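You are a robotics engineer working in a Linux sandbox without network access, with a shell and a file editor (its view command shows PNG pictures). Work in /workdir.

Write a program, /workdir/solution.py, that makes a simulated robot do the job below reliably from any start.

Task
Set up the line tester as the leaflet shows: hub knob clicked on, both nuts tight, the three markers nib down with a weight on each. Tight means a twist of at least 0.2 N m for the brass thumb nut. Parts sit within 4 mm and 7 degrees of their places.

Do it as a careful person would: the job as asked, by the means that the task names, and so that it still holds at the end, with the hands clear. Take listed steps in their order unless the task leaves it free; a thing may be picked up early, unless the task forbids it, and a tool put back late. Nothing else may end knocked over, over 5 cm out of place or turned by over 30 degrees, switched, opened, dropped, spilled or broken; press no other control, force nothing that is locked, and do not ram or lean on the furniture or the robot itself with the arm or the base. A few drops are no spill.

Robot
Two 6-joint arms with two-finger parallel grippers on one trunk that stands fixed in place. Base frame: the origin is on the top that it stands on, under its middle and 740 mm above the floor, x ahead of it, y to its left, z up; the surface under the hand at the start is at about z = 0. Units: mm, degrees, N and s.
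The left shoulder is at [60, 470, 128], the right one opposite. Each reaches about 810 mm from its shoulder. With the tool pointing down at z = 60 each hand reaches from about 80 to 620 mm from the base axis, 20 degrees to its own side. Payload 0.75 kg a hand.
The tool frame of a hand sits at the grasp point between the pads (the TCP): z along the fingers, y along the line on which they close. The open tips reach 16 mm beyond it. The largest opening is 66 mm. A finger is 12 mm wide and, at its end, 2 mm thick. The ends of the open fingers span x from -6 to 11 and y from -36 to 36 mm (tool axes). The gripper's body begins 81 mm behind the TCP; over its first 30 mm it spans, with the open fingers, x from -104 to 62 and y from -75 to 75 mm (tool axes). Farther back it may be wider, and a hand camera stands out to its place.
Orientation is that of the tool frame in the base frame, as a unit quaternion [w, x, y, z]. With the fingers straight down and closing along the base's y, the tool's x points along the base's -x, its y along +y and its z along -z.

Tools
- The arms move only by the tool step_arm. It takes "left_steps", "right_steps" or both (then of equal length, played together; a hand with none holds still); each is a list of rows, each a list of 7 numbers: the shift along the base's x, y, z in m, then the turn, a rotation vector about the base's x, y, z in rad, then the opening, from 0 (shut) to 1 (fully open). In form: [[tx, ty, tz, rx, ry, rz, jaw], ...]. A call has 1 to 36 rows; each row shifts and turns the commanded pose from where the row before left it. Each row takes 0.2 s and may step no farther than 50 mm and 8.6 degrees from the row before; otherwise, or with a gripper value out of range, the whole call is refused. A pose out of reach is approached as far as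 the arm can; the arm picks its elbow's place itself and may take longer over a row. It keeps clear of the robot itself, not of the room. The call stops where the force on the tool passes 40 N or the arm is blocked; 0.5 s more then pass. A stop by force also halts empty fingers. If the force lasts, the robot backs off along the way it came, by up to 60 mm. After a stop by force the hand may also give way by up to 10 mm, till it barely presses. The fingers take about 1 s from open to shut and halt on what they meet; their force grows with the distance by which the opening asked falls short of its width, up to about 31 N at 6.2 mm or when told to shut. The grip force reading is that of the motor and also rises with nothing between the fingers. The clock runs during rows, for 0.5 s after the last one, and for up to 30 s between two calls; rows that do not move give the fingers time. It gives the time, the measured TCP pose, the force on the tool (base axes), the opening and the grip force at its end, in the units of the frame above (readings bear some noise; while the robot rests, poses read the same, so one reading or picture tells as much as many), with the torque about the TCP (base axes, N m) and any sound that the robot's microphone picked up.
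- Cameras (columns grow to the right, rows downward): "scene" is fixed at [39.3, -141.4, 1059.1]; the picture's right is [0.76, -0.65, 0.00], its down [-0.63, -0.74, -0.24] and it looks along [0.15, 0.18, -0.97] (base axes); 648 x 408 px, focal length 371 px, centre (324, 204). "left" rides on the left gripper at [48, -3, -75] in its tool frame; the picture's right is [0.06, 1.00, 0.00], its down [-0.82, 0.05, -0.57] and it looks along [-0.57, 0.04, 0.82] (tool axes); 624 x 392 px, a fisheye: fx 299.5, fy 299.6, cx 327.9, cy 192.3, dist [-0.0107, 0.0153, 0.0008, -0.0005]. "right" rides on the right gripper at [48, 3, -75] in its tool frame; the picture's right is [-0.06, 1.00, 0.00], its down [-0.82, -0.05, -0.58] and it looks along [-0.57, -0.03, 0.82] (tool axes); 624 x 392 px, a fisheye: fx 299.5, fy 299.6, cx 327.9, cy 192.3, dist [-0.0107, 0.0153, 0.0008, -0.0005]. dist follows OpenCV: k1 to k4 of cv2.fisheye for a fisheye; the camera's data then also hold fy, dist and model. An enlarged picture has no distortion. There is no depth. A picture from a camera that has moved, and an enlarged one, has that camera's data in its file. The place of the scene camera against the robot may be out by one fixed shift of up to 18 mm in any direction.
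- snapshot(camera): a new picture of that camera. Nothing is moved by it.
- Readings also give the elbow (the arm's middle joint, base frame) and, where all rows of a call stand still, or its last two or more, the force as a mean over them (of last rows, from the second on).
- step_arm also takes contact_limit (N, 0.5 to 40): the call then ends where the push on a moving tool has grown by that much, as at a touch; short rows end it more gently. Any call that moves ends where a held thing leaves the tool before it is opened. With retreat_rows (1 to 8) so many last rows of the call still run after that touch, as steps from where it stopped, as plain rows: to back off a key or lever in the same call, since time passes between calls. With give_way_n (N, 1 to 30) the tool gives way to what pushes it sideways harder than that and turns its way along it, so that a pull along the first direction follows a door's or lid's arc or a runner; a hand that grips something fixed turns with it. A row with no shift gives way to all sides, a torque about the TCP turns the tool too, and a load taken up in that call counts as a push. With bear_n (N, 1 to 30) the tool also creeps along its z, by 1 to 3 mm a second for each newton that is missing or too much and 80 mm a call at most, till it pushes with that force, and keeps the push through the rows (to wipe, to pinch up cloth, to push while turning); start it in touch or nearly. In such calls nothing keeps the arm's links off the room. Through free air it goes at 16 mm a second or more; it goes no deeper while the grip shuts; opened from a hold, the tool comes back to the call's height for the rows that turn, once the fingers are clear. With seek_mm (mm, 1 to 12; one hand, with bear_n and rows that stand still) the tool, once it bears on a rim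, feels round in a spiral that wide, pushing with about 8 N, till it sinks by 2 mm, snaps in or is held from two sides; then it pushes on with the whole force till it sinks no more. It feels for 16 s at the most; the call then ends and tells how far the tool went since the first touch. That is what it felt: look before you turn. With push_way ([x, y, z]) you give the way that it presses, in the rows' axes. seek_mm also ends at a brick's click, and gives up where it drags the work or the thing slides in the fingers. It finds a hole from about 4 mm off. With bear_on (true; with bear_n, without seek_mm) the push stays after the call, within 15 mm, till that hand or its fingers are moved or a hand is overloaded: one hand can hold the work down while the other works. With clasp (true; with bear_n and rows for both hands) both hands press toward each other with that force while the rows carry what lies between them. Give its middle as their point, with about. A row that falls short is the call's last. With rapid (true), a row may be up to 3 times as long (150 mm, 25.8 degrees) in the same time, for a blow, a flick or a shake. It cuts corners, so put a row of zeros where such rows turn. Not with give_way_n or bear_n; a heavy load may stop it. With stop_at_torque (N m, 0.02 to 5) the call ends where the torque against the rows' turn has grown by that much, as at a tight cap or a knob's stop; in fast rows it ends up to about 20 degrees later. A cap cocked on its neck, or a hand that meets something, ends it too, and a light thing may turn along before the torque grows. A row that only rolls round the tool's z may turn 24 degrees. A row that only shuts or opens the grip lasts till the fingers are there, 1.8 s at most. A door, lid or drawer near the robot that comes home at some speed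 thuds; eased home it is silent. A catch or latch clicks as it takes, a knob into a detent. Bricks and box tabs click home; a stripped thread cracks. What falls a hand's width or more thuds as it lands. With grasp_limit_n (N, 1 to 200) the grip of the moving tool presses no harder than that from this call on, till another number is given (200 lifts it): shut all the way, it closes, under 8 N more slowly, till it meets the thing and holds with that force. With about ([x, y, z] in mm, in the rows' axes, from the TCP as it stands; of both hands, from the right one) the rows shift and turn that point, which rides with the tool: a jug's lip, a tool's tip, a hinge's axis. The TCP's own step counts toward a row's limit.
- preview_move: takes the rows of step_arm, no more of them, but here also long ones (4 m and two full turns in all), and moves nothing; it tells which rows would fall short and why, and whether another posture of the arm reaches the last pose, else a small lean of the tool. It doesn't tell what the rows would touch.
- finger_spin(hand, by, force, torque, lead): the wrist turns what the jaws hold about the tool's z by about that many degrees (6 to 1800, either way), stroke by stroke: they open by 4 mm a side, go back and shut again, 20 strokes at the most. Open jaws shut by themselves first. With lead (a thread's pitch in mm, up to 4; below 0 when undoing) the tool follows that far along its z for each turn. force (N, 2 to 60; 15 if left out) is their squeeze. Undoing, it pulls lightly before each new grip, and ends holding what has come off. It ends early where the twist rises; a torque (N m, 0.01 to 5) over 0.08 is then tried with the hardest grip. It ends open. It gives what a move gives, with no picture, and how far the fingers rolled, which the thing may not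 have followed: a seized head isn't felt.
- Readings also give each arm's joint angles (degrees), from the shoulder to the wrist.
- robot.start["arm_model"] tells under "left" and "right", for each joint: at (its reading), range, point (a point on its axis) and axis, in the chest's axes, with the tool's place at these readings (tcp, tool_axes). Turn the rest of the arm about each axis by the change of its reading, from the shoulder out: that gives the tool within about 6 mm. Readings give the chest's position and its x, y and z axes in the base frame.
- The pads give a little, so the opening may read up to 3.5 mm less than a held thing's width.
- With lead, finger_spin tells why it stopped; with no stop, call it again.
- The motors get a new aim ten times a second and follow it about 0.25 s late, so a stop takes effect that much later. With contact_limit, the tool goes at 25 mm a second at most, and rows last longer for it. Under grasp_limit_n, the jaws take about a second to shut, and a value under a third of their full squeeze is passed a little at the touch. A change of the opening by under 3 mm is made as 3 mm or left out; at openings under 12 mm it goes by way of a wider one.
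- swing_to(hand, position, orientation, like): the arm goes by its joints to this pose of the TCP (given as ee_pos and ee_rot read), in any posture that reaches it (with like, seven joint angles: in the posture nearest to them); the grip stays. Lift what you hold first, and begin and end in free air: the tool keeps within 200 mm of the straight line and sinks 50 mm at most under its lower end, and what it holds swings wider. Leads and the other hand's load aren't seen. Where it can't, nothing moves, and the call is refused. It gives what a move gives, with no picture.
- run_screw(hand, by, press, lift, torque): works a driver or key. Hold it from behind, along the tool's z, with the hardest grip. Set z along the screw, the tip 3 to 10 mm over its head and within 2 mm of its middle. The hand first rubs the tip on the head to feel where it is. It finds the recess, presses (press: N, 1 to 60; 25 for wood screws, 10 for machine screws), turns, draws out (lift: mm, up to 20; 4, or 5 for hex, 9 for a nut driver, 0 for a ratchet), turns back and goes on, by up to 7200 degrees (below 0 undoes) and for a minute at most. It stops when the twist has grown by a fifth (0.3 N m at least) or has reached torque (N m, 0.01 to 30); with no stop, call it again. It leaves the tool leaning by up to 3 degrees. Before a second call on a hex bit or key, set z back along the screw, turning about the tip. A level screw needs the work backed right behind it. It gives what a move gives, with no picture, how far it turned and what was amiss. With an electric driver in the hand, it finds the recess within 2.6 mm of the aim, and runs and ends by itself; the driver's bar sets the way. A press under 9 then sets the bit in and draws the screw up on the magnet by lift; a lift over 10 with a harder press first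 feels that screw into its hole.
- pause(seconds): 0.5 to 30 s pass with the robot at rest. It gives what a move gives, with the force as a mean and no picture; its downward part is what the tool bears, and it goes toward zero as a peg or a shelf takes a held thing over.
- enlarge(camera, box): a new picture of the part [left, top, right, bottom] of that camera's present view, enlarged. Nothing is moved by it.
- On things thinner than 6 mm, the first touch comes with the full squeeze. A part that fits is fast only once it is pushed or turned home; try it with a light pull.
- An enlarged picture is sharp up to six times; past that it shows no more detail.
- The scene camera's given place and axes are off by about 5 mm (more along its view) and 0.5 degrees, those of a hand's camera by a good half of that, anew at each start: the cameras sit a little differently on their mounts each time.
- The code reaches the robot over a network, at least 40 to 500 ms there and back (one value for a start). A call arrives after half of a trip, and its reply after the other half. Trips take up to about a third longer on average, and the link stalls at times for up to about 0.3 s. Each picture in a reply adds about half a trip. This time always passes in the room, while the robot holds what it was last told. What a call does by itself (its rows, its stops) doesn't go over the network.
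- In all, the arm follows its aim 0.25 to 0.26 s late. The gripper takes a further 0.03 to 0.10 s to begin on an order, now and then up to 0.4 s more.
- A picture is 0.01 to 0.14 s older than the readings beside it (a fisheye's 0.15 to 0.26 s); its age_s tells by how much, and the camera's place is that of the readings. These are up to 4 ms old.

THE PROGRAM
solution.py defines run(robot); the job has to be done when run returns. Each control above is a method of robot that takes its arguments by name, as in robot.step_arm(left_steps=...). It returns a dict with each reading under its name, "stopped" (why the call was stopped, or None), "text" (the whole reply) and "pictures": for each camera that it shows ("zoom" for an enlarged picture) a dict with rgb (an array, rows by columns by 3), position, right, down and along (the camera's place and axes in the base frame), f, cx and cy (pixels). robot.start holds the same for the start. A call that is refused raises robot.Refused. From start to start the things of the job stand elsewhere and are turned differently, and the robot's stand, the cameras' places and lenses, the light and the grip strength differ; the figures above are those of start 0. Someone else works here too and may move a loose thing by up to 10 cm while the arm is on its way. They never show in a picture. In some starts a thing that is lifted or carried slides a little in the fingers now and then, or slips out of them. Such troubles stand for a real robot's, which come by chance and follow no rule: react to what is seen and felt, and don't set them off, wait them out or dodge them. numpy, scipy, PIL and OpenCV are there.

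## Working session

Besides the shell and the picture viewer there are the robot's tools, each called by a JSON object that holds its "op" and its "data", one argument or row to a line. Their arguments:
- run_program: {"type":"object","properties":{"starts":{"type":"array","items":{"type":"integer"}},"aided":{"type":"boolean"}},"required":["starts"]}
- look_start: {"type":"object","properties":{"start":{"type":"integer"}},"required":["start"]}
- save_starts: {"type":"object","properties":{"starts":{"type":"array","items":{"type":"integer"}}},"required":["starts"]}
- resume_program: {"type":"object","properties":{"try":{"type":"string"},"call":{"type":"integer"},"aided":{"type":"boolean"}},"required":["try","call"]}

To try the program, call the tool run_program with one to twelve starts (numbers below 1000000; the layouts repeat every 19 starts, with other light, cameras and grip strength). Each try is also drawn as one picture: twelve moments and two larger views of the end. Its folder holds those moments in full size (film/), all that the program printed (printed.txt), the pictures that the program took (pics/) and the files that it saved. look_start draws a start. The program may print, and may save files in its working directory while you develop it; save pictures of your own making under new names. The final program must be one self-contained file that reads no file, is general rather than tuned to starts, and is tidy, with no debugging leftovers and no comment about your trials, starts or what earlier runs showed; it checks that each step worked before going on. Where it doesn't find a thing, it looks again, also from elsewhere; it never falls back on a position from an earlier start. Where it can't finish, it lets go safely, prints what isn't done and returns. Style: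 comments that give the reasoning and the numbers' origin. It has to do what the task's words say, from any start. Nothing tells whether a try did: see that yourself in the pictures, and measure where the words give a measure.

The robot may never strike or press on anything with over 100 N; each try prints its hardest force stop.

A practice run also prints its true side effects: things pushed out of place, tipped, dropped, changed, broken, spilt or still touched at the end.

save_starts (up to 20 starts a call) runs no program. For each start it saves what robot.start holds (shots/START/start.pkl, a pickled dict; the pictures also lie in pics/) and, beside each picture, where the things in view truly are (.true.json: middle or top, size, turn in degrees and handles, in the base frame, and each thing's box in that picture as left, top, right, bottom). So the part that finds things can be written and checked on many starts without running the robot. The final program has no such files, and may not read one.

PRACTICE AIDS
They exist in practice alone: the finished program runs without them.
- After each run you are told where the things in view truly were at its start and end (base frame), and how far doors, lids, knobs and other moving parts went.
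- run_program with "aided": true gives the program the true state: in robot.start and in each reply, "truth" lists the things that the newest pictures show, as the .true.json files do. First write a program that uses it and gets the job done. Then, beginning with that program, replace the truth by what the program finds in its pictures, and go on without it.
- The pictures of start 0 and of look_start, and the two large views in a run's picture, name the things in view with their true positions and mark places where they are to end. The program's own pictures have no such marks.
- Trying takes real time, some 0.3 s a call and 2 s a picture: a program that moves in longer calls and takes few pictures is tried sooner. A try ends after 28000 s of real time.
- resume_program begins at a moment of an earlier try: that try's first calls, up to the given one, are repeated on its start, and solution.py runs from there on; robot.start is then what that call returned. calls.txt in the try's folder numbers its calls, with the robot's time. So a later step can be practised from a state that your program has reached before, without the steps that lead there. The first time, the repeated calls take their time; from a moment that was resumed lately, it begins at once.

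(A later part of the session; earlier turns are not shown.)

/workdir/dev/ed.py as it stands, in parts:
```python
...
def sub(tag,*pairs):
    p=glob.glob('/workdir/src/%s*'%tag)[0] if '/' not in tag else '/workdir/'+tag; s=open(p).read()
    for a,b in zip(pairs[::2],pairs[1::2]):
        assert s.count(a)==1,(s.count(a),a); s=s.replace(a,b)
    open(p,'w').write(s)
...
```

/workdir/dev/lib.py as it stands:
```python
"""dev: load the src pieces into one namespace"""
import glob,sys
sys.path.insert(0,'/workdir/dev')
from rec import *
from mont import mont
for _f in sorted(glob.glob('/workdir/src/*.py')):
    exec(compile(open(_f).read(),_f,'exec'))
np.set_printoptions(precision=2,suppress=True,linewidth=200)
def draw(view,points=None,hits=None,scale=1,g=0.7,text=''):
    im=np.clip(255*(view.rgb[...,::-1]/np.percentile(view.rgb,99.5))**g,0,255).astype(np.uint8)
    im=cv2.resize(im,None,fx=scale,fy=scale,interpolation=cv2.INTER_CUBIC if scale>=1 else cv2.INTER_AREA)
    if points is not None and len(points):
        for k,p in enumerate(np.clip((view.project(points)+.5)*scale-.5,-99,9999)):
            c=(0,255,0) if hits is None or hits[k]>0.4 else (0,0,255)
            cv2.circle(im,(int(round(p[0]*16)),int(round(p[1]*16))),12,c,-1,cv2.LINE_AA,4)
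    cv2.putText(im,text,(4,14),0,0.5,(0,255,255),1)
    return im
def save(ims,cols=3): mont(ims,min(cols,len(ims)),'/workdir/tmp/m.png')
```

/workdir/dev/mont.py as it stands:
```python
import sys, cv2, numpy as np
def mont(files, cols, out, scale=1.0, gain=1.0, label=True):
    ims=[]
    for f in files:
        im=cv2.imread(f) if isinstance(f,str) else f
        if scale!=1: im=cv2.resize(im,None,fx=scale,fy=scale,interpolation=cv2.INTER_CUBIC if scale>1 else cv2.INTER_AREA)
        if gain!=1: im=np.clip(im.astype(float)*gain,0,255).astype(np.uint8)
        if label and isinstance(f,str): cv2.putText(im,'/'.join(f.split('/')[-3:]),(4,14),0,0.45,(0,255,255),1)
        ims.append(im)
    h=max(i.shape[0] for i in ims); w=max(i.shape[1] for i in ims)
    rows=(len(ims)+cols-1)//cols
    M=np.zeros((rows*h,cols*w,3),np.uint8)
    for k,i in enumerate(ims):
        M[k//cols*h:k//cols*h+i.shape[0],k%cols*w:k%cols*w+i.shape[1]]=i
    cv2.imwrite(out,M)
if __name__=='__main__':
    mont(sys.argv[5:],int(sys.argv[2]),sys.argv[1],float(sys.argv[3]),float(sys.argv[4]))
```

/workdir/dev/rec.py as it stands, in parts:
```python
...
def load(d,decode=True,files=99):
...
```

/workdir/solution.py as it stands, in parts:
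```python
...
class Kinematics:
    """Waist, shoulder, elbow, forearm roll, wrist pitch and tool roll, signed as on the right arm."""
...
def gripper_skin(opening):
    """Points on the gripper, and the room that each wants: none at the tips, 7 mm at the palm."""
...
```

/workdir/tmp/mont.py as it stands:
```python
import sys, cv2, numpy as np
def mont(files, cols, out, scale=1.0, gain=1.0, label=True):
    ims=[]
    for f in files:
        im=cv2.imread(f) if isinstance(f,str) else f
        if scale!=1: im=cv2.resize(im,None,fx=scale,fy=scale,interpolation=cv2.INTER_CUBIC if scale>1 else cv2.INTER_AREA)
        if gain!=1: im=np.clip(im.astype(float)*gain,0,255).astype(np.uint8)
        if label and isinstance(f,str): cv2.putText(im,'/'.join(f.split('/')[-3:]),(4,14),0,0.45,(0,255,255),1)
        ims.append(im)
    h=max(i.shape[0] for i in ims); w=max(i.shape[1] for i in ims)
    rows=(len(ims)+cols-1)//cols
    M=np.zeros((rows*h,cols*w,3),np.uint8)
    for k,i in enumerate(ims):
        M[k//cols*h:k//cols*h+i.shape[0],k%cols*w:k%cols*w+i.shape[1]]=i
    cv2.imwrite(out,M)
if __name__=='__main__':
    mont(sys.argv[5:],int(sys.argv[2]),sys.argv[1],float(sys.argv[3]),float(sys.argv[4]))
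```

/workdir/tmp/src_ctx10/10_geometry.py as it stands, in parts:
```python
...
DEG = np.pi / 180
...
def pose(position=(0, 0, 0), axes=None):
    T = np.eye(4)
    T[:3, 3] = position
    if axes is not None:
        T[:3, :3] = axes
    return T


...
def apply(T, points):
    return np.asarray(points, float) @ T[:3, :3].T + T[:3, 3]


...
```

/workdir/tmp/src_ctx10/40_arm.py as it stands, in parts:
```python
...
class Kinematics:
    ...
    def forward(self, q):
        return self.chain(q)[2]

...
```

```bash
cd /workdir && cat src/70_job.py; cat dev/plan0.py dev/build.py
```

```text
# ---------------------------------------------------------------------------
# Handling: taking a part, and putting it on. Each is measured in the hand's own camera just before
# the last few cm, so that the arm's errors cancel.
# ---------------------------------------------------------------------------

STROKE = 165 * DEG  # the last joint stops at 175 degrees either way
# Readings of twist, in N m: the 0.2 asked for plus the wrist's friction, and that with a third to spare.
TIGHT, AMPLE = 0.235, 0.3
PLAY = 1.5  # mm by which the bush's play lets a weight lean off when its marker's nib is right in the middle


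class Fitter:
    def __init__(self, bench):
        self.bench, self.planner = bench, Planner(bench)

    def go_to(self, hand, tool, like=Hand.REST):
        self.bench.rest(self.bench.other(hand))
        self.bench.travel(hand, hand.joints_for(tool, like))

    def best_hand(self, part, choice):
        """The hand that has the easiest way to one of these holds on a part that is in place, and its tool's pose."""
        _, tool, hand = min(((*self.planner.station(hand, part, part.T, hold, 35, 2), hand) for hand in self.bench.hands
                             for hold in choice if suits(hand, part.kind, hold)), key=lambda entry: entry[0])
        if tool is None:
            raise Trouble(f'no way to the {part.name}')
        return hand, tool

    def settle(self, hand, tool, within, point=PAD, tries=6, run_up=12):
        """Brings the tool down to a pose until a point of it is within so many mm, sideways."""
        for k in range(tries):
            hand.approach(tool, run_up)
            miss = apply(hand.T, point) - apply(tool, point)
            if length(miss[:2]) < within * (1 + k / 8) and abs(miss[2]) < 2:
                break

    def measure(self, hand, part, mm=3, up=np.inf):
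        """Fits a resting part in a fresh close-up. Where it is, 70 % of its edges show, or 45 % if it is polished.

        One picture tells the distance only by the part's size, so its height may be held to within up mm.
        """
        believed, level = part.T, part.centre[2]
        view = hand.look(part.centre, 55 + part.size)
        fit = refit(part, view, self.bench.things(part), leeway(part, mm))
        sight, change = part.centre - view.eye, part.centre[2] - level
        found = fit.share >= (0.3 if part.kind is WEIGHT else 0.4)
        part.T = pose(sight / sight[2] * (np.clip(change, -up, up) - change)) @ part.T if found else believed
        return found

    def check_grip(self, hand, part=None):
        """The pads give, so the opening reads up to 3.5 mm less than the part's width."""
        part = part or hand.part
        if not max(span(part, hand.hold) - 8, 0.5) < hand.width < span(part, hand.hold) + 3:
            raise Trouble(f'the {part.name} is not squarely in the fingers')

    def measure_hold(self, hand):
        """Fits the part between the fingers: it can slide along the pads and swivel between them."""
        self.check_grip(hand)
        part = hand.part
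        view = hand.look(apply(hand.T @ hand.hold, part.middle), 45 + part.size)
        x, y, z = hand.T[:3, :3].T
        pad = apply(hand.T, PAD)
        moves = freedom([3 * x, 0.5 * y, 3 * z], np.array([0.5 * x, 5 * y, 0.5 * z]) * DEG)
        moves[:, :3] += np.cross(moves[:, 3:], part.centre - pad)
        believed, best = part.T, 0.4
        for swivel in (0, 15, -15, 30, -30, 45, -45, 60, -60):
            part.T = twist(np.r_[0, 0, 0, swivel * DEG * y], pad) @ believed
            share = refit(part, view, self.bench.things(part), moves).share - 0.1 * bool(swivel)
            if share > best:
                best, hand.hold = share, inv(hand.T) @ part.T
            if best > 0.6:
                break
        part.T = hand.T @ hand.hold

    def over(self, part, tool):
        """How far the tool must rise for the fingertips to be level with the part's top."""
        return apply(part.T, part.corners)[:, 2].max() - apply(tool, PAD)[2] + 9

    def grip(self, hand, part, tool):
        grip, over = inv(part.T) @ tool, self.over(part, tool)
        hand.jaw = min(OPEN, span(part, inv(grip)) + SPARE)
        self.go_to(hand, shift(z=over + 20) @ tool)
        if not self.measure(hand, part, up=3 if self.bench.locate(hand) else 7):
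            raise Trouble(f'the {part.name} is not where it was')
        tool = part.T @ grip
        self.settle(hand, shift(z=over + 3) @ tool, 1.2)
        hand.glide(tool)
        miss = hand.T[:3, 3] - tool[:3, 3]
        if length(miss) > 7:
            raise Trouble(f'something is in the way beside the {part.name}')
        if length(miss[:2]) > 1.4 or abs(miss[2]) > 2:
            self.settle(hand, tool, 1.4, tries=3)
        hand.set_jaw(0)
        hand.hold = inv(hand.T) @ part.T
        self.check_grip(hand, part)
        hand.part, hand.source, hand.taken_at = part, part.T, tool
        # The pads centre the part, and square its axis (the bridge's length) to themselves.
        middle, axis = apply(hand.hold, part.middle), hand.hold[:3, 1 if part.kind is BRIDGE else 2]
        square = axis * (Y if abs(axis[1]) > 0.7 else X + Z)
        hand.hold = twist(np.r_[-middle * Y, rotvec(align(axis, square))], middle) @ hand.hold

    def draw_out(self, hand):
        """Slides the gripped part 5 mm clear of a flat one above it, such as the card, which it would lift along."""
        part, start = hand.part, shift(z=3) @ hand.taken_at
        roofs = [other for other in self.bench.parts if other.kind in FLAT and other.T[2, 3] > part.centre[2]]
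        column = np.vstack([apply(part.T, part.corners) + z * Z for z in range(0, 80, 2)])
        steps = (step for far in range(0, 60, 3) for step in circle(far, 0, 16)[0]
                 if all(roof.distance(column + step).min() > 5 for roof in roofs))

        def cost(step):
            return length(step) - 3 * self.bench.clearance(hand, hand.joints_for(pose(step) @ start))
        if np.any(shortest := list(itertools.islice(steps, 12))):
            aside = pose(min(shortest, key=cost))
            hand.glide(aside @ start, 4)
            hand.source, hand.taken_at = aside @ hand.source, aside @ hand.taken_at

    def pick(self, hand, part, tool):
        self.grip(hand, part, tool)
        self.draw_out(hand)
        hand.glide(shift(z=self.bench.rise(part)) @ hand.taken_at, still=3)
        if (hand.aim - hand.T)[2, 3] > 15:  # friction and the heaviest part leave it 11 mm behind
            hand.glide(hand.taken_at)
            hand.part = None
            raise Trouble(f'the {part.name} is held fast')
        self.measure_hold(hand)

    def lower(self, hand, tool, depth, point):
        """Lowers the last depth mm to a pose. Where the part stands on a rim, it is led round in small circles.

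        The arm is soft, 0.45 N a mm, so a command 3 to 20 mm too deep is a light push. A weight
        gets no circles: through its marker they would turn the turntable under the other two.
        """
        radii = () if hand.part.kind is WEIGHT else (1, 1.9, 2.8)
        for level in [level for level in (depth - 8, depth - 26) if level > 0] + [-3]:
            hand.glide(shift(z=level) @ tool, 6)
            for radius in (*radii, None):
                if (apply(hand.T, point) - apply(tool, point))[2] < max(level, -0.5) + 4:
                    break
                if radius is None:
                    return False
                turns = np.arange(1, 12) * np.pi / 4
                hand.follow([hand.joints_for(shift(radius * np.cos(a), radius * np.sin(a), level) @ tool)
                             for a in turns] + [hand.joints_for(shift(z=level) @ tool)])
        return True

    def hover(self, hand, tool, mouth, rise):
        """A pose above tool, drawn aside no farther than it takes for the camera to see the mouth past the part."""
        rim, above = mouth + circle(10, 0, 16)[0], shift(z=rise) @ tool
        options = []
        for aside in range(-40, 41, 8) if hand.part.size < 40 else [0]:
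            T = pose(aside * unit(tool[:3, 0] * [1, 1, 0])) @ above
            q, eye = hand.calibration.joints_for(T), apply(T, hand.mount[:3, 3])
            if not aside or hand.kinematics.room(q) > 2 and self.bench.clearance(hand, q) > 10:
                hidden = hand.part.at(T @ hand.hold).hides(rim, eye) | hand.body().at(T).hides(rim, eye)
                options.append((hidden.mean() + abs(aside) / 100, T))
        return min(options, key=lambda option: option[0])[1]

    def tool_for(self, hand, part, place, hold, rise):
        for slack in (1, 3, 6):
            tool = self.planner.station(hand, part, place, hold, rise, slack)[1]
            if tool is not None:
                return tool
        raise Trouble(f'the {part.name} sits too far askew in the fingers')

    def displacement(self, hand, host, mouth):
        """How far a host seems to be off its place, at its mouth and at its middle; these differ where it leans."""
        if not host:
            return np.zeros((2, 3))
        before, points = host.T, np.array([mouth, np.r_[mouth[:2], host.centre[2]]])
        self.measure(hand, host, 1.5)
        motion, host.T = host.T @ inv(before), before
        return apply(motion, points) - points

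    def put(self, hand, place, depth=0, host=None):
        """Lowers the held part to a place, of which the last depth mm are on or in the host."""
        part, mouth = hand.part, apply(place, depth * Z)
        for _ in range(4):
            planned = self.tool_for(hand, part, place, hand.hold, depth + 15)
            aim = planned @ hand.hold
            self.go_to(hand, self.hover(hand, planned, mouth, depth + 20))
            self.bench.locate(hand)
            self.measure_hold(hand)
            tool, foot = aim @ inv(hand.hold), hand.hold[:3, 3]
            if angle(tool[:3, 2], planned[:3, 2]) > 5 * DEG:
                continue  # the part has swivelled; 5 degrees swing the palm by its 7 mm of room
            entry, end = (pose(step) @ tool for step in self.displacement(hand, host, mouth))
            hand.approach(shift(z=depth + 10) @ entry)
            if not depth:
                return hand.glide(shift(z=-3) @ end, 6)
            self.settle(hand, shift(z=depth + 4) @ entry, 0.6, foot)
            if self.lower(hand, end, depth, foot):
                return
            hand.glide(shift(z=depth + 20) @ end)
        raise Trouble(f'the {part.name} does not go down onto its place')

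    def let_go(self, hand, fall=0):
        """Opens, rises clear, and looks where the part has come to rest."""
        part, hand.part = hand.part, None
        part.T = hand.T @ hand.hold
        hand.set_jaw(span(part, hand.hold) + SPARE)
        hand.glide(shift(z=self.over(part, hand.T) + 20) @ hand.aim, still=3)
        part.T = shift(z=-fall) @ part.T
        if not self.measure(hand, part):
            raise Trouble(f'the {part.name} is not where it was put')
        self.bench.ground(part, 8)

    def straighten(self, hand, lean):
        """Leads a marker by its weight, lifted just off it, to the other side, which drags the nib to the middle."""
        weight, hand.part = hand.part, None  # it stays on its marker, whatever happens
        foot, way = hand.hold[:3, 3], -unit(lean)
        goal = hand.source[:3, 3] + (length(lean) + PLAY) * way
        hand.glide(shift(z=5) @ hand.aim)
        # The last 2 mm are crept, since going too far drags the nib too far.
        tool = pose(goal - 2 * way + 5 * Z, align(hand.source[:3, 2], Z) @ hand.source[:3, :3]) @ inv(hand.hold)
        for _ in range(8):
            hand.glide(tool, 2, 2)
            short = (goal - apply(hand.T, foot)) * (X + Y)
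            if short @ way < 0.4:
                break
            tool = pose(min(0.7, 1 / length(short)) * short) @ tool
        hand.part = weight

    def press_home(self, knob):
        """Presses on the knob's top with the shut fingers; gripped by its sides, it slides in them first."""
        hold = pose(TIP, ry(np.pi)) @ shift(z=-knob.height)
        for force in (27, 30, 30):
            if any(hand.snaps for hand in self.bench.hands):
                return
            hand, tool = self.best_hand(knob, [hold])
            self.go_to(hand, shift(z=25) @ tool)
            hand.set_jaw(0)
            self.settle(hand, shift(z=5) @ tool, 2, TIP)
            hand.glide(shift(z=-2) @ tool, 3)
            hand.play([np.zeros(6)] * 25, bear_n=force, push_way=[0, 0, -1])
            hand.lose_track()
            hand.get_in_step()
            hand.glide(shift(z=25) @ tool)
            hand.set_jaw(knob.width + SPARE)
            if not self.measure(hand, knob):
                raise Trouble('the hub knob is not on the hub')
        if not any(hand.snaps for hand in self.bench.hands):
            print('The hub knob was not heard to click, but it has borne 30 N; a push fit takes 25 N at the most.')

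    def grip_anew(self, hand, nut, off):
        """Lets go of a nut, turns the wrist back, and takes the nut again so far off the wrist's axis."""
        self.check_grip(hand, nut)
        hand.set_jaw(NUT.width + SPARE)
        hand.get_in_step()
        hand.roll(-STROKE - hand.wanted[5], still=2)
        self.measure(hand, nut, 1.5, up=1)
        plumb = align(hand.aim[:3, 2], -Z) @ hand.aim[:3, :3]
        tool = pose(nut.T[:3, 3], plumb) @ shift(-off, 0, -PAD[2] - NUT.grips[0])
        miss = (hand.T - tool)[:3, 3]
        if length(miss[:2]) > 7:
            raise Trouble('the nut is no longer between the fingers')
        if length(miss[:2]) > 1.2 or abs(miss[2]) > 2:
            self.settle(hand, tool, 1.2)
        hand.slacken()
        hand.set_jaw(0)
        self.check_grip(hand, nut)

    def wring(self, hand):
        """Turns on by single degrees till the twist is ample or the pads have done their best. Returns its peak.

        The nut has twelve flats, and slipping pads bear most as they ride up from one: once in 30
        degrees, plus the 15 that the nut gives. A reading scatters by 0.02 N m, so five are averaged.
        """
        twists, most = collections.deque(maxlen=5), 0
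        for _ in range(45):
            hand.roll(DEG)
            twists.append(hand.twist)
            most = max(most, sum(twists) / 5)
            if most > AMPLE:
                break
        return most

    def tighten(self, hand, seat, height):
        """Runs the held nut down that height in strokes of the wrist, slowly at the end, and twists it tight."""
        nut, hand.part, enough = hand.part, None, AMPLE  # from here on it hangs on its post, whatever happens
        nut.T = seat
        for _ in range(20):
            before = hand.q[5]
            runs = hand.roll(STROKE - before, 15 if height > 1.3 * PITCH else 5, stop_at_torque=0.17)
            height -= (hand.q[5] - before) / (2 * np.pi) * PITCH
            nut.T = shift(*nut.T[:2, 3], seat[2, 3] + max(height, 0))
            if not runs:
                self.grip_anew(hand, nut, PAD[0])
                if (most := self.wring(hand)) > enough:
                    break
                enough = max(enough - 0.02, TIGHT)
            self.grip_anew(hand, nut, 0)
        else:
            raise Trouble('the nut does not get tight')
        hand.part, hand.hold = nut, inv(hand.T) @ nut.T
        print(f'A nut is tight: the wrist read {most:.2f} N m.')

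    def pick_card(self, hand, card, hold, tool):
        """Pinches the rim from above at a slant, and lets the card tip into line with the pads as it rises."""
        back = backward(tool)
        hand.jaw = CARD_TAKE
        self.go_to(hand, pose(26 * back + 25 * Z) @ tool, hand.LEVEL)
        self.bench.locate(hand)
        grip = inv(card.T) @ tool
        if not self.measure(hand, card):
            raise Trouble('the card is not where it was')
        tool = card.T @ grip
        self.settle(hand, pose(22 * back) @ tool, 2)
        hand.glide(tool, 5)
        hand.set_jaw(0)
        hand.part, hand.hold, hand.source, hand.taken_at = card, hold, card.T, tool
        pad, pivot = apply(tool, PAD), card.centre - STAND_RADIUS * back
        tip = rotvec(align(card.T[:3, 2], (tool @ hold)[:3, 2]))
        arc = [pose(pivot - pad + rot(share * tip) @ (pad - pivot)) @ tool for share in eased(10)]
        hand.follow([hand.joints_for(T) for T in arc], 0)
        lowest = apply(arc[-1] @ hold, card.corners)[:, 2].min()
        hand.glide(shift(z=25 + max(0, BOARD_TOP - lowest)) @ arc[-1])
        self.check_grip(hand)

    def watch_card(self, hand, watcher):
        """The holding hand's camera sees the card edge on, so the other hand looks for it."""
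        self.check_grip(hand)
        card = hand.part
        card.T = hand.T @ hand.hold
        view = watcher.look(card.centre, 115)
        view.screens.append(hand.body())
        if refit(card, view, self.bench.things(card), any_way(4, 1.5)).share < 0.4:
            raise Trouble('the card does not show where the fingers should have it')
        hand.hold = inv(hand.T) @ card.T

    def thread_card(self, hand, watcher, aim):
        """Lowers the tilted card till its far rim lies on the turntable, and draws its hole against the hub."""
        for _ in range(5):
            self.watch_card(hand, watcher)
            self.settle(hand, shift(z=10) @ aim @ inv(hand.hold), 0.6, hand.hold[:3, 3])
            self.watch_card(hand, watcher)
            tool = aim @ inv(hand.hold)
            hand.glide(shift(z=-1) @ tool, 4, 2)
            self.watch_card(hand, watcher)
            miss = (hand.part.T - aim)[:3, 3]
            if length(miss[:2]) < 1.5 and miss[2] < 2.5:  # the hole's play and the hub's bevel make 2 mm
                return hand.glide(pose(1.2 * backward(tool) - 2 * Z) @ tool, 1, 2)
        raise Trouble('the card does not go over the hub')

    def card_has_sunk(self, watcher, card, back):
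        """Whether the near rim has followed the lower finger down, or the card hangs on the hub's top."""
        held, fits = card.T, []
        far_rim = (held[:3, 3] - 78 * back) * [1, 1, 0] + 37 * Z
        for tip in (0, 4, 7.5, 11):
            card.T = twist(np.r_[0, 0, 0, tip * DEG * np.cross(Z, back)], far_rim) @ held
            view = fits[0][2] if fits else watcher.look(card.centre, 115)
            view.screens = [watcher.body(), self.bench.other(watcher).body()]
            fits.append((refit(card, view, self.bench.things(card), any_way(2, 1.5)).share, card.T, view))
        card.T = max(fits, key=lambda fit: fit[0])[1]
        return card.T[2, 3] < min(held[2, 3] - 4, 53)

    def put_card(self, hand, seat):
        """Threads the card over the hub, lets the near rim down by opening, and draws the finger out from under it."""
        bench, card, watcher = self.bench, hand.part, self.bench.other(hand)
        tool = self.planner.card_place(hand, seat, hand.hold, [card], 2)[1]
        if tool is None:
            raise Trouble('no room for the hand beside the turntable')
        aim = tool @ hand.hold
        self.go_to(hand, shift(z=25) @ tool, hand.LEVEL)
        card.T = hand.T @ hand.hold
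        post = bench.vantage(watcher, aim[:3, 3], 260, (85, 78, 71, 64, 57, 50))
        if post is None:
            raise Trouble('no place from which to watch the card')
        watcher.jaw = OPEN
        bench.travel(watcher, post)
        bench.locate(watcher)
        for _ in range(4):
            self.thread_card(hand, watcher, aim)
            for opening in (14, CARD_LEAVE):
                hand.set_jaw(opening)
            if self.card_has_sunk(watcher, card, backward(tool)):
                break
            hand.set_jaw(0)
        else:
            raise Trouble('the card hangs on the hub')
        hand.part, card.T = None, seat
        hand.glide(pose(26 * backward(tool)) @ hand.aim, 4, 3)
        if not self.measure(watcher, card):
            raise Trouble('the card does not lie on the turntable')

    def set_aside(self, hand):
        """Sets the held part down where that is easiest: where it came from, or on a free spot."""
        part = hand.part
        if hand.T[2, 3] < 220:  # it may still be on a post
            hand.glide(shift(z=self.bench.rise(part.at(hand.T @ hand.hold))) @ hand.aim)
        places = [hand.source] + self.planner.free_places(part, part.kind not in FLAT)
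        costs = [self.planner.station(hand, part, T, hand.hold, 35)[0] + 3 * (T is not hand.source) for T in places]
        place = places[np.argmin(costs)]
        rise = self.bench.rise(part.at(place))
        self.put(hand, place, rise - 20 if rise > 40 else 0)
        self.let_go(hand)

    def take_back(self, hand):
        """Undoes the pick without measuring; the arm is soft enough for a part that has slid."""
        like = hand.LEVEL if hand.part.kind is CARD else hand.REST
        self.go_to(hand, shift(z=self.bench.rise(hand.part.at(hand.source)) + 25) @ hand.taken_at, like)
        hand.glide(hand.taken_at, 5)

    def free(self, hand):
        """Empties a hand without dropping anything, and takes it out of the way."""
        for way in (self.set_aside, self.take_back):
            if hand.part and (way == self.take_back if hand.part.kind is CARD else hand.width > 2):
                with contextlib.suppress(Trouble):
                    way(hand)
        hand.part = None
        if not hand.jaw:
            hand.set_jaw(hand.width + SPARE)
        for step in [26 * backward(hand.T)] * int(abs(hand.T[2, 1]) > 0.5) + [40 * Z] * int(hand.T[2, 3] < 220):
            with contextlib.suppress(Trouble):
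                hand.glide(pose(step) @ hand.aim)
        self.bench.rest(hand)
"""offline: plan the whole job from survey checkpoints"""
import sys; sys.path.insert(0,'/workdir/dev')
from instr import *
from multiprocessing import Pool
def drawn(job,part,leg):
    h=leg[0]; part.T=leg[2]@leg[1]; h.part,h.hold,h.source,h.taken_at,h.width=part,leg[1],part.T,leg[2],span(part,leg[1]); w=h.wanted
    h.wanted=h.joints_for(leg[2],h.REST); h.glide=lambda *a,**k:None; job.fitter.draw_out(h); h.part=None; h.wanted=w
    d=(h.source-part.T)[:2,3]
    return '<OUT%s>'%d.round().astype(int) if d.any() else ''
def margin(job,part,leg,rise):
    h=leg[0]; P=job.fitter.planner; t=P.station(h,part,leg[3],leg[1],rise,1)[1]
    if t is None: return '!!'
    q2=min(h.calibration.joints_for(shift(z=r)@T,h.REST)[2] for T,r in((t,rise),(leg[2],35)))/DEG
    bad=[a for a in(-4,4) if P.station(h,part,leg[3],twist(np.r_[0,0,0,0,a*DEG,0],PAD)@leg[1],rise,5)[1] is None]
    return ('e%d'%q2 if q2<45 else '')+('!%s'%bad if bad else '')
def go(d):
    job=restore(d+'/ck_0.pkl'); B=job.bench; P=job.fitter.planner; job.steps=job.leaflet(); out=[]
    for st in job.steps:
        seat=job.seat(st); loose=[p for p in B.parts if p.kind is st.kind and not p.mounted]
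        if not loose: part=st.kind.at(seat); B.parts.append(part); out.append('none')
        else:
          part=min(loose,key=lambda p:length(p.centre-seat[:3,3])); s=part.name.split()[-1][:4]+':'
          if part.kind is CARD: s+='%.0f'%P.card_leg(part,seat)[0]
          else:
            for _ in range(5):
                for sl in (0,2,4):
                    c,*leg=P.first_leg(part,seat,st.depth+20,sl)
                    if c<np.inf: break
                    s+='~'
                if c==np.inf: s+='FAIL'; break
                s+='%s%d/%d(%.0f)'%(leg[0].side[0],angle(leg[1][:3,2],-Z)/DEG+.5,180.5-tilt(leg[2]),c); s+=drawn(job,part,leg)+margin(job,part,leg,st.depth+20 if leg[3] is seat else 35); part.T=leg[3]
                if leg[3] is seat: break
          out.append(s)
        part.T=seat; part.mounted=True; st.part=part
    return d[5:]+' '+' '.join(out)
if __name__=='__main__':
    for r in Pool(2).imap(go,sys.argv[1:]): print(r)
"""concatenate src into solution.py (or given path)"""
import glob,sys
s='\n\n\n'.join(open(f).read().strip('\n') for f in sorted(glob.glob('/workdir/src/*.py')))+'\n'
out=sys.argv[1] if len(sys.argv)>1 else '/workdir/solution.py'
open(out,'w').write(s); compile(s,out,'exec'); print(len(s.split('\n')),'lines; longest',max(map(len,s.split('\n'))))
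```

```bash
cd /workdir && cat tmp/p2.py; ls runs/045_start76 runs/046_start76 runs/045_start83 | head -60; cat runs/043_start76/printed.txt | head -30; ls -d runs/*/ck_0.pkl | sed 's#/ck_0.pkl##' | tr '\n' ' '
```

```text
from lib import *
D=pickle.load(open('/workdir/tmp/prev.pkl','rb'))
print(collections.Counter(re.sub(r'[-\d.]+(, )?','',t)[:150] for *_,t in D).most_common(8))
for lo in range(-12,45,5):
    s=[('in reach' in t) for _,_,g,t in D if lo<=g<lo+5]; print(lo,len(s),sum(s))
runs/045_start76:
calls.txt
ck_0.pkl
film
film.png
log.pkl
log.pkl.01
pics
printed.txt
solution.py
trace.txt

runs/045_start83:
calls.txt
ck_0.pkl
film
film.png
log.pkl
log.pkl.01
log.pkl.02
pics
printed.txt
solution.py
trace.txt

runs/046_start76:
calls.txt
film
film.png
pics
printed.txt
solution.py
A nut is tight: the wrist read 0.32 N m.
A nut is tight: the wrist read 0.31 N m.
Trouble: the bush is not where it was.
Trouble: the left arm stopped: out of reach.
Trouble: the left arm stopped: out of reach.
Trouble: the left arm stopped: out of reach.
Trouble: the left arm stopped: out of reach.
Trouble: the left arm stopped: out of reach.
The line tester is set up.
runs/011_start11 runs/011_start2 runs/014_start0 runs/014_start1 runs/014_start13 runs/014_start2 runs/014_start3 runs/014_start4 runs/015_start0 runs/015_start13 runs/015_start2 runs/015_start3 runs/015_start6 runs/015_start9 runs/016_start10 runs/016_start15 runs/016_start5 runs/016_start8 runs/017_start15 runs/017_start3 runs/017_start8 runs/017_start9 runs/018_start12 runs/018_start16 runs/018_start3 runs/018_start9 runs/019_start20 runs/019_start25 runs/019_start28 runs/019_start35 runs/020_start21 runs/020_start23 runs/020_start26 runs/020_start30 runs/020_start32 runs/020_start33 runs/020_start36 runs/020_start37 runs/023_start26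 runs/023_start30 runs/023_start33 runs/023_start37 runs/027_start22 runs/027_start27 runs/027_start31 runs/027_start34 runs/036_start0 runs/036_start32 runs/036_start42 runs/036_start45 runs/045_start76 runs/045_start83 
```

```bash
cd /workdir && cat dev/instr.py dev/ed.py; cat dev/py; dev/py -c "
import pickle,collections,re
d=pickle.load(open('tmp/prev.pkl','rb'))
print(len(d)); print(d[0])
c=collections.Counter(re.sub(r'[-\d.]+','#',x[3])[:200] for x in d)
for k,v in c.most_common(12): print(v,k)
"
```

```text
"""dev only: logging wrappers + checkpoints"""
import sys; sys.path.insert(0,'/workdir/dev')
from lib import *
import lib, mytrace as tr, os, re
log,wrap=tr.log,tr.wrap
S=np.array([1,1,1,1/DEG,1/DEG,1/DEG]); G={}
def f(v): return '['+' '.join('%.1f'%x for x in v)+']'
def tilt(T): return angle(T[:3,2],Z)/DEG
def vs_truth(part):
    B=G['bench']; off=np.array([359,-30 if B.frame[1,3]<20 else 70,0]); c=apply(inv(B.frame),part.centre)+off
    m=[(length(c-t['centre']),i,t) for i,t in enumerate(G.get('truth') or []) if part.name.split()[-1] in t['name']]
    s='%s rig%s t%.1f'%(part.name,f(c-off),tilt(part.T))
    if m and min(m)[0]<150: t=min(m)[2]; s+=' (err%s true t%d)'%(f(c-t['centre']),t['tilt'])
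    return s
def brief(ps): return '; '.join('%s %s t%d e%d'%(p.name.split()[-1][:4],str(np.round(apply(inv(G['bench'].frame),p.centre)).astype(int).tolist()).replace(' ',''),tilt(p.T)+.5,p.evidence) for p in ps)
def extra(text): return ' | '.join(l for l in text.split('\n') if l and not re.match(r'(time|stops so far|left_|right_|chest|\w+ joints allow)',l))[:400]
def install(robot):
    rb=tr.Tr.rb=Rec(robot); put=rb._put
    def _put(name,k,r,dt):
        if isinstance(r,dict):
            if r.get('pictures'): G['truth']=r.get('truth')
            if name in('step_arm','finger_spin','swing_to') and extra(r['text']): log('   TEXT',name,extra(r['text']))
        elif isinstance(r,str): log('   ',name,r[:200])
        put(name,k,r,dt)
    rb._put=_put
    if G.get('done'): return rb
    G['done']=1
    wrap(Bench,'__init__',lambda r,b,s,*a: G.update(bench=s))
    def reg(r,b,s,v,d): log('   reg',r and '%.2f/%d'%(r.share,r.count),f(apply(v.T@inv(b),d[0])-d[0]),f(difference(v.T,b)[3:]/DEG))
    wrap(Bench,'register',reg,lambda s,v,d:v.T)
    wrap(Bench,'route',lambda r,b,s,h,g: r[1]>0 and log('   route',h.side,len(r[0]),'short',round(r[1],1)))
    wrap(Hand,'follow',lambda r,b,s,*a,**k: tr.Tr.rb.note('ctl',(s.side,s.wanted,s.heading,s.trim,s.q)))
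    wrap(Hand,'approach',lambda r,b,s,*a,**k: log('     appr',f(r*S)))
    wrap(Hand,'glide',lambda r,b,s,T,*a,**k: log('     glide',f(difference(s.T,T)*S),'F',f(r[s.side+'_wrist_force'])))
    wrap(Hand,'set_jaw',lambda r,b,s,o: log('     jaw',o,s.width,r[s.side+'_grip_force']))
    wrap(Hand,'find_own_fingers',lambda r,b,s: log('   fingers',r,f(difference(inv(s.given_mount)@s.mount,np.eye(4))*S)))
    def vi(r,b,s,p): s.call=tr.Tr.rb.n
    wrap(View,'__init__',vi)
    wrap(Bench,'find_tester',lambda r,b,s,v: log('tester',r,r and f(s.frame[:3,3])))
    def fp(r,b,s,views,kinds,area,seldom=False,suspect=None):
        near=suspect and (suspect.name,suspect.T,suspect.evidence)
        if views is not G.get('views'): G['views']=views; tr.Tr.rb.note('survey',(s.frame,[(v.call,v.T,[(b.size,b.T) for b in v.screens]) for v in views],near,[(p.name,p.T,p.mounted) for p in s.parts[:b]]))
        if r: log('  found',len(r),brief(r[:4]) if near is not None or len(kinds)<3 else '')
    wrap(Bench,"identify",lambda r,b,s,v,a: log('PARTS',brief([p for p in s.parts if not p.mounted]),'| missing',[k.name for k in FLAT+SMALL if s.missing(k)]))
    wrap(Bench,'inspect',None,lambda s,p: log(' inspect',brief([p])))
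    wrap(Bench,'find_parts',fp,lambda s,*a,**k:len(s.parts))
    fit0=lib.refit
    def fitp(part,view,*a,**k):
        r=fit0(part,view,*a,**k); G['fit']=(r,[view],part.T); return r
    lib.refit=fitp
    wrap(Fitter,'watch_card',lambda r,b,s,h,*a,**k: log('  watch',keep('w',h.part),'w',h.width,'moved',f(h.hold[:3,3]-b[:3,3]),f(difference(h.hold,b)[3:]/DEG),vs_truth(h.part)),lambda s,h,*a,**k:h.hold)
    wrap(Fitter,'lower',lambda r,b,s,h,t,d,p: log('  lower',r,f(apply(h.T,p)-apply(t,p)),'calls',tr.Tr.rb.n-b),lambda *a:tr.Tr.rb.n)
    wrap(Job,'mount',lambda r,b,s,st: (log('MOUNTED',st.kind.name),checkpoint(s,str(s.steps.index(st)+1))),lambda s,st: log('STEP',s.steps.index(st)+1,st.kind.name))
    def keep(tag,part):
        r,views,T=G['fit']; v=views[-1]; p,t=visible_edges(v,[part.at(T)],G['bench'].things(part),5,.7); tr.Tr.rb.note('fit',(v.call,v.T,p,t,tag,T)); return '%.2f/%d'%(r.share,r.count)
    wrap(Fitter,'measure',lambda r,b,s,h,p,*a,**k: log('  measure',keep('m',p),'moved',f(p.centre-b),vs_truth(p)),lambda s,h,p,*a,**k:p.centre)
    wrap(Fitter,'measure_hold',lambda r,b,s,h,*a,**k: log('  hold',keep('h',h.part),'w',h.width,'moved',f(apply(h.hold@inv(b),PAD)-PAD),f(difference(h.hold,b)[3:]/DEG),vs_truth(h.part)),lambda s,h,*a,**k:h.hold)
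    def leg(r,b,s,p,seat,*a,**k):
        log(' leg',p.name,'cost %.1f'%r[0],*([r[1].side,'alpha %d'%(angle(r[2][:3,2],-Z)/DEG+.5),'tool tilt %d'%(180.5-tilt(r[3])),'seat' if r[4] is seat else 'via %s t%d'%(f(apply(inv(s.bench.frame),r[4][:3,3])),tilt(r[4]))] if len(r)>1 else []))
    wrap(Planner,'first_leg',leg)
    wrap(Fitter,'put',lambda r,b,s,h,*a,**k: log('  put','tool tilt %d'%(180.5-tilt(h.T)),'q',np.round(h.q/DEG).astype(int)))
    wrap(Fitter,'card_has_sunk',lambda r,b,s,w,c,k: log('  sunk',r,vs_truth(c)))
    wrap(Bench,'confirm',lambda r,b,s,p,*a: log('  confirm',r,int(p.evidence),vs_truth(p)))
    wrap(Bench,'follow_plate',lambda r,b,s: log('   plate %.2f/%d'%(r.share,r.count),f(difference(r.motion@b,s.frame)[[0,1,5]]*S[[0,1,5]]),'MOVED' if b is not s.plate.T else ''),lambda s:s.plate.T)
    def leans():
        t=G.get('truth') or []; b=[x for x in t if 'bridge' in x['name']]; W=[x for x in t if 'weight' in x['name'] and x['centre'][2]>150]
        return ' '.join('%s t%d'%(np.array(x['centre']).astype(int),x['tilt']) for x in b+W)
    wrap(Job,'shows_on_seat',lambda r,b,s,st,p: log('  LEAN',r,f((p.T-s.seat(st))[:3,3]),'|',leans()))
    wrap(Fitter,'straighten',lambda r,b,s,h,l: log('  STRAIGHTEN',f(l),'went',f((h.T@h.hold-h.source)[:3,3])))
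    wrap(Job,'begin',lambda r,b,s: checkpoint(s,'0'))
    wrap(Job,'review',lambda r,b,s,w: log('REVIEW',[bool(x.part) for x in s.steps[-3:]]))
    wrap(Job,'recover',None,lambda s,st: log('RECOVER'))
    wrap(Hand,'roll',lambda r,b,s,t,*a,**k: log('     roll %.0f'%(t/DEG),r,'twist %.2f'%s.twist,'foot',f((inv(G['bench'].frame)@s.T@s.hold)[:3,3])))
    wrap(Trouble,'__init__',lambda r,b,s,*a: log('TROUBLE',*a))
    return rb
NAMES={k.name:k for k in FLAT+SMALL}
class P(pickle.Pickler):
    def persistent_id(s,o):
        if isinstance(o,Rec): return 'robot'
        if o is tr.Tr.rb.Refused: return 'refused'
        if isinstance(o,Kind) and o.kind is o: return o.name
class U(pickle.Unpickler):
    def persistent_load(s,k): return tr.Tr.rb if k=='robot' else getattr(tr.Tr.rb,'Refused',Trouble) if k=='refused' else NAMES[k]
def checkpoint(job,tag):
    with open('ck_%s.pkl'%tag,'wb') as fh: P(fh).dump(job)
    log('CHECKPOINT',tag)
def restore(path):
    job=U(open(path,'rb')).load(); G['bench']=job.bench
    for p in job.bench.parts:
        for k,v in p.kind.__dict__.items():
            if k not in('T','mounted','evidence'): setattr(p,k,v)
    import types; b=Bench.__new__(Bench); getattr(Bench.__init__,'__wrapped__',Bench.__init__)(b,types.SimpleNamespace(start=pickle.load(open('/workdir/shots/0/start.pkl','rb')))); job.bench.furniture=[Body([TOP,*WALLS],job.bench.frame)]+b.furniture[1:]
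    B=job.bench; B.__dict__.setdefault('feared',[]); job.fitter.planner.__dict__.setdefault('failed',[])
    return job
"""dev: tiny patch helper"""
import glob
def sub(tag,*pairs):
    p=glob.glob('/workdir/src/%s*'%tag)[0] if '/' not in tag else '/workdir/'+tag; s=open(p).read()
    for a,b in zip(pairs[::2],pairs[1::2]):
        assert s.count(a)==1,(s.count(a),a); s=s.replace(a,b)
    open(p,'w').write(s)
def func(tag,name,new):
    """replace a def (or class) by name"""
    import ast
    p=glob.glob('/workdir/src/%s*'%tag)[0]; s=open(p).read(); body=ast.parse(s).body
    for part in name.split('.'):
        n=[x for x in body if getattr(x,'name',None)==part]; assert len(n)==1,name; n=n[0]; body=n.body
    L=s.split('\n'); a=min([n.lineno]+[d.lineno for d in n.decorator_list])
    L[a-1:n.end_lineno+(0 if new else 1 if '.' in name else 2)]=new.strip('\n').split('\n') if new else []
    open(p,'w').write('\n'.join(L))
#!/bin/bash
export OMP_NUM_THREADS=1 OPENBLAS_NUM_THREADS=1 PYTHONPATH=/workdir/dev:$PYTHONPATH
cd /workdir; exec python "$@"
500
('right', array([ 0.77864871, -0.26920881,  2.62218756,  0.14725345,  0.6234682 ,
       -2.29715478]), np.float64(27.679117747505735), 'every row is in reach')
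346 every row is in reach
49 right hand would fall short: row # (row #: the arm would meet the robot's body; short by # mm and # degrees; no clear posture reaches the last pose from here; it does with the tool turned by [#, #, #]
48 left hand would fall short: row # (row #: the arm would meet the robot's body; short by # mm and # degrees; no clear posture reaches the last pose from here; it does with the tool turned by [#, #, #] 
37 left hand would fall short: row # (row #: the arm would meet the robot's body; short by # mm and # degrees; no clear posture reaches the last pose from here)
20 right hand would fall short: row # (row #: the arm would meet the robot's body; short by # mm and # degrees; no clear posture reaches the last pose from here)
```

```bash
cd /workdir && cat runs/046_start76/solution.py | head -60; cat > tmp/p3.py <<'E'
from lib import *
import types
D=pickle.load(open('/workdir/tmp/prev.pkl','rb'))
st=pickle.load(open('/workdir/shots/0/start.pkl','rb'))
K={s:Kinematics(st,s) for s in('left','right')}
print({s:k.shoulder for s,k in K.items()})
P,_=gripper_skin(66)
import matplotlib; matplotlib.use('Agg'); import matplotlib.pyplot as plt
E
dev/py tmp/p3.py
```

```text
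import sys; sys.path.insert(0,'/workdir/dev')
from lib import *
def run(robot):
    b=Bench(robot); rng=np.random.default_rng(1); out=[]
    for h in b.hands: b.rest(h); h.get_in_step()
    while len(out)<500:
        h=b.hands[len(out)%2]; s=1 if h.side=='right' else -1
        a=s*rng.uniform(-15,110)*DEG; r=rng.uniform(125,230)
        p=h.kinematics.shoulder*[1,1,0]+[r*np.cos(a),r*np.sin(a),rng.uniform(18,70)]
        d=rng.uniform(0,2*np.pi); T=pose(p,rot(rng.uniform(0,35)*DEG*np.array([np.cos(d),np.sin(d),0]))@rz(rng.uniform(0,7))@ry(np.pi))
        q=h.kinematics.inverse(T,h.REST)
        if h.kinematics.room(q)<3: continue
        pts,room=h.skin(q,35); gap=min((Body.distance(o,pts)-room).min() for o in b.furniture[2:])
        if not -12<gap<45: continue
        qs=[h.REST+(q-h.REST)*k for k in np.arange(1,7)/6]; rows=[]; c=h.command
        for q_ in qs:
            T_=h.kinematics.forward(q_); rows.append([*map(float,difference(T_,c)*[1e-3,1e-3,1e-3,1,1,1]),35/66]); c=T_
        try: t=robot.preview_move(**{h.side+'_steps':rows})['text']
        except robot.Refused as e: t='REFUSED '+str(e)
        out.append((h.side,q,gap,t))
    pickle.dump(out,open('/workdir/tmp/prev.pkl','wb'))
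{'left': array([ 60., 470., 128.]), 'right': array([  60., -470.,  128.])}Traceback (most recent call last):
  File "/workdir/tmp/p3.py", line 8, in <module>
    import matplotlib; matplotlib.use('Agg'); import matplotlib.pyplot as plt
    ^^^^^^^^^^^^^^^^^
ModuleNotFoundError: No module named 'matplotlib'
```

View /workdir/runs/043_start76/film.png

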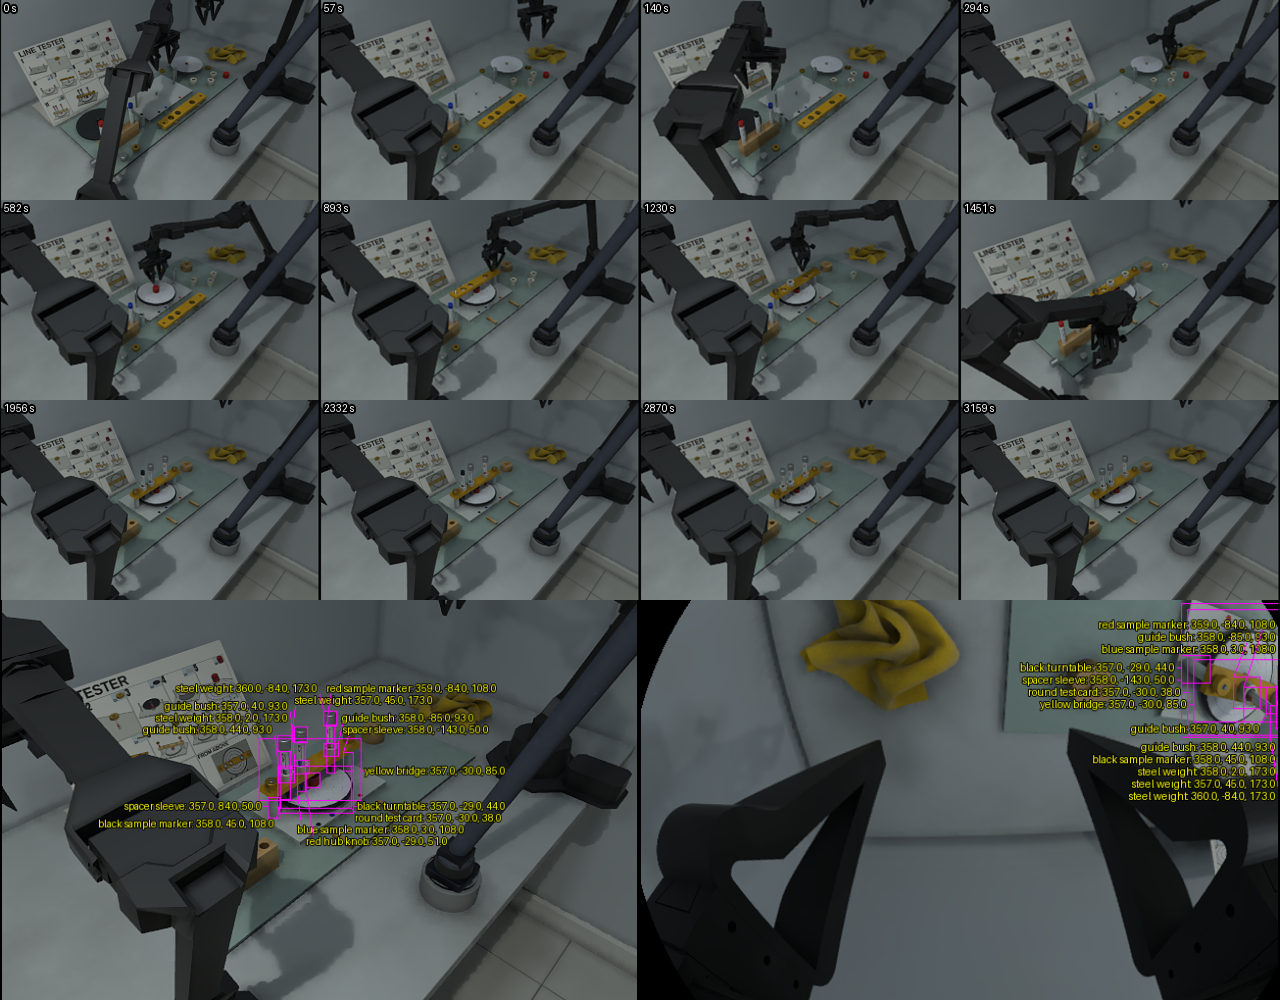

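```bash
cd /workdir && cat > tmp/p3.py <<'E'
from lib import *
from scipy.optimize import minimize, differential_evolution
D=pickle.load(open('/workdir/tmp/prev.pkl','rb'))
st=pickle.load(open('/workdir/shots/0/start.pkl','rb'))
K={s:Kinematics(st,s) for s in('left','right')}
P,room=gripper_skin(35)
ok=np.array(['in reach' in t for *_,t in D])
Ts=np.array([pose(-K[s].shoulder*[1,1,0])@K[s].forward(q) for s,q,_,_ in D])
pts=np.array([apply(T,P) for T in Ts])
# carve: per azimuth sector and height, least radius of accepted skin
for s in('left','right'):
    m=np.array([d[0]==s for d in D])&ok
    p=pts[m].reshape(-1,3); az=np.arctan2(p[:,1],p[:,0])/DEG; r=np.hypot(p[:,0],p[:,1])
    print(s); A=range(-120,30,15) if s=='left' else range(-30,120,15)
    print('    ',*['%4d'%a for a in A])
    for z in range(0,260,20):
        print('%4d'%z,*['%4d'%r[(az>=a)&(az<a+15)&(p[:,2]>=z)&(p[:,2]<z+20)].min(initial=999) for a in A])
bad=[(g,i) for i,(s,q,g,t) in enumerate(D) if not ok[i]]
for g,i in sorted(bad)[-14:]:
    T=Ts[i]; print('%.0f'%g,D[i][0],T[:3,3].round(),T[:3,2].round(2),T[:3,0].round(2),(D[i][1]/DEG).round(),re.findall(r'row \d.*?degrees',D[i][3])[0][-40:])
E
dev/py tmp/p3.py; grep -n -i "reach" runs/043_start76/calls.txt | cut -c1-300 | head; cat tmp/tcp.py
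```

```text
left
     -120 -105  -90  -75  -60  -45  -30  -15    0   15
   0  137  138  128  127  130  135  133  125  172  157
  20  135  135  125  124  128  134  132  126  124  125
  40  132  134  121  121  121  129  130  125  129  126
  60  135  114  112  102  107  124  120  114  125  121
  80  128  106   89   95   98   86   85   97   90   82
 100  103   70   66   64   78   80   84   73   80   86
 120   68   68   63   62   74   77   63   65   70   78
 140   72   69   68   63   73   82   59   61   67   78
 160   68   69   67   65   71   82   55   58   64   72
 180   65   75   65   81   79   81   83   81   70  107
 200   97   92   83   86   87   86   86   82   86  102
 220   97   87   78   90   84   89   85   74   76   96
 240  108   83   74   86   80   81   75   65   66   97
right
      -30  -15    0   15   30   45   60   75   90  105
   0  119  117  146  118  121  121  130  144  138  186
  20  121  126  115  122  123  116  120  128  128  160
  40  128  120  117  121  128  114  107  125  127  148
  60  119  121  112  104  122  118  109  115  110  137
  80   91   73   74   91   93   77   67   89   97   99
 100   70   73   71   75   63   66   61   87   94   89
 120   73   70   67   64   61   63   71   73   63   68
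 140   73   70   63   60   61   65   54   57   66   72
 160   72   70   78   75   59   56   57   65   63   64
 180   79   72   74   64   67   56   49   67   88   73
 200   71   67   70   48   51   41   54   67   83   78
 220   64   59   47   63   35   47   68   71   75   94
 240   51   56   61   32   42   53   73   81   67   87
12 right [118. 128.  20.] [-0.14  0.09 -0.99] [ 0.95 -0.27 -0.16] [  37.  -16.  152.   12.   48. -136.] s body; short by 13.0 mm and 5.0 degrees
13 left [ 115. -121.   61.] [ 0.19  0.05 -0.98] [-0.81 -0.56 -0.19] [ -60.  -31.  153.   13.   56. -101.] 's body; short by 7.0 mm and 1.0 degrees
13 right [ 95. 144.  18.] [ 0.01 -0.08 -1.  ] [-1.   -0.04 -0.01] [ 60. -16. 152.  -4.  48.  60.] 's body; short by 5.0 mm and 0.0 degrees
13 left [ -40. -160.   42.] [-0.01 -0.   -1.  ] [ 1.   -0.08 -0.01] [-104.  -25.  153.   -0.   52.   81.] s body; short by 19.0 mm and 8.0 degrees
13 left [  80. -159.   29.] [-0.1  -0.22 -0.97] [-0.84 -0.5   0.2 ] [-49. -24. 157. -19.  43. -67.] 's body; short by 8.0 mm and 1.0 degrees
14 left [ -51. -146.   65.] [-0.01  0.13 -0.99] [-1.   -0.05  0.01] [-106.  -25.  148.   -3.   65. -107.] s body; short by 17.0 mm and 1.0 degrees
14 right [ 21. 187.  29.] [ 0.27  0.07 -0.96] [-0.96  0.08 -0.26] [101. -18. 153. -23.  46. 121.] 's body; short by 3.0 mm and 0.0 degrees
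15 left [162. -65.  31.] [ 0.08  0.18 -0.98] [0.7  0.69 0.18] [-34. -19. 152.  14.  50.  91.] 's body; short by 9.0 mm and 4.0 degrees
15 left [150. -42.  68.] [-0.13 -0.11 -0.98] [-0.33  0.94 -0.06] [ -6. -26. 148.  -8.  65.  69.] 's body; short by 3.0 mm and 1.0 degrees
15 right [ 99. 131.  57.] [-0.17  0.15 -0.97] [ 0.98 -0.11 -0.18] [  37.  -26.  151.   15.   58. -144.] s body; short by 11.0 mm and 5.0 degrees
16 right [146.  90.  31.] [-0.05 -0.   -1.  ] [-0.23 -0.97  0.01] [ 30. -19. 151.   2.  51. -48.] 's body; short by 4.0 mm and 1.0 degrees
18 left [  90. -140.   56.] [ 0.06  0.02 -1.  ] [-0.77 -0.63 -0.06] [ -61.  -28.  151.    4.   56. -103.] 's body; short by 4.0 mm and 0.0 degrees
19 left [   6. -174.   56.] [ 0.2  -0.13 -0.97] [-0.79 -0.6  -0.09] [-103.  -29.  154.   17.   53. -149.] 's body; short by 6.0 mm and 1.0 degrees
24 left [ 120. -124.   46.] [-0.03 -0.02 -1.  ] [ 0.67  0.74 -0.04] [-44. -24. 151.  -3.  53.  90.] 's body; short by 5.0 mm and 2.0 degrees
import sys,glob,os,numpy as np,json
d='/workdir/runs/'+sys.argv[1]
calls=[int(l.split()[0]) for l in open(d+'/calls.txt') if l.split()[3] in('enlarge','snapshot')]
fs=sorted(glob.glob(d+'/pics/*.png'),key=lambda f:int(os.path.basename(f).split('_')[0])); fs=[f for f in fs if int(os.path.basename(f).split('_')[0])>0]
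m=dict(zip(calls,fs))
for c in calls:
    if int(sys.argv[2])<=c<=int(sys.argv[3]):
        j=json.load(open(m[c][:-3]+'json'))
        if j['position'][2]>900: continue
        R=np.array([j['right'],j['down'],j['along']]).T
        out=[]
        for side,s in (('L',1),('R',-1)):
            M=np.array([[.06*s,1,0],[-.82,.05*s,-.57],[-.57,.035*s,.82]]).T
            Rt=R@M.T; p=np.array(j['position'])-Rt@np.array([48,-3*s,-75])
            out.append((side,p.round(1),Rt[:,2].round(2),round(float(np.degrees(np.arctan2(Rt[1,0],Rt[0,0]))))))
        print(c,out[0 if sys.argv[4]=='L' else 1])
```

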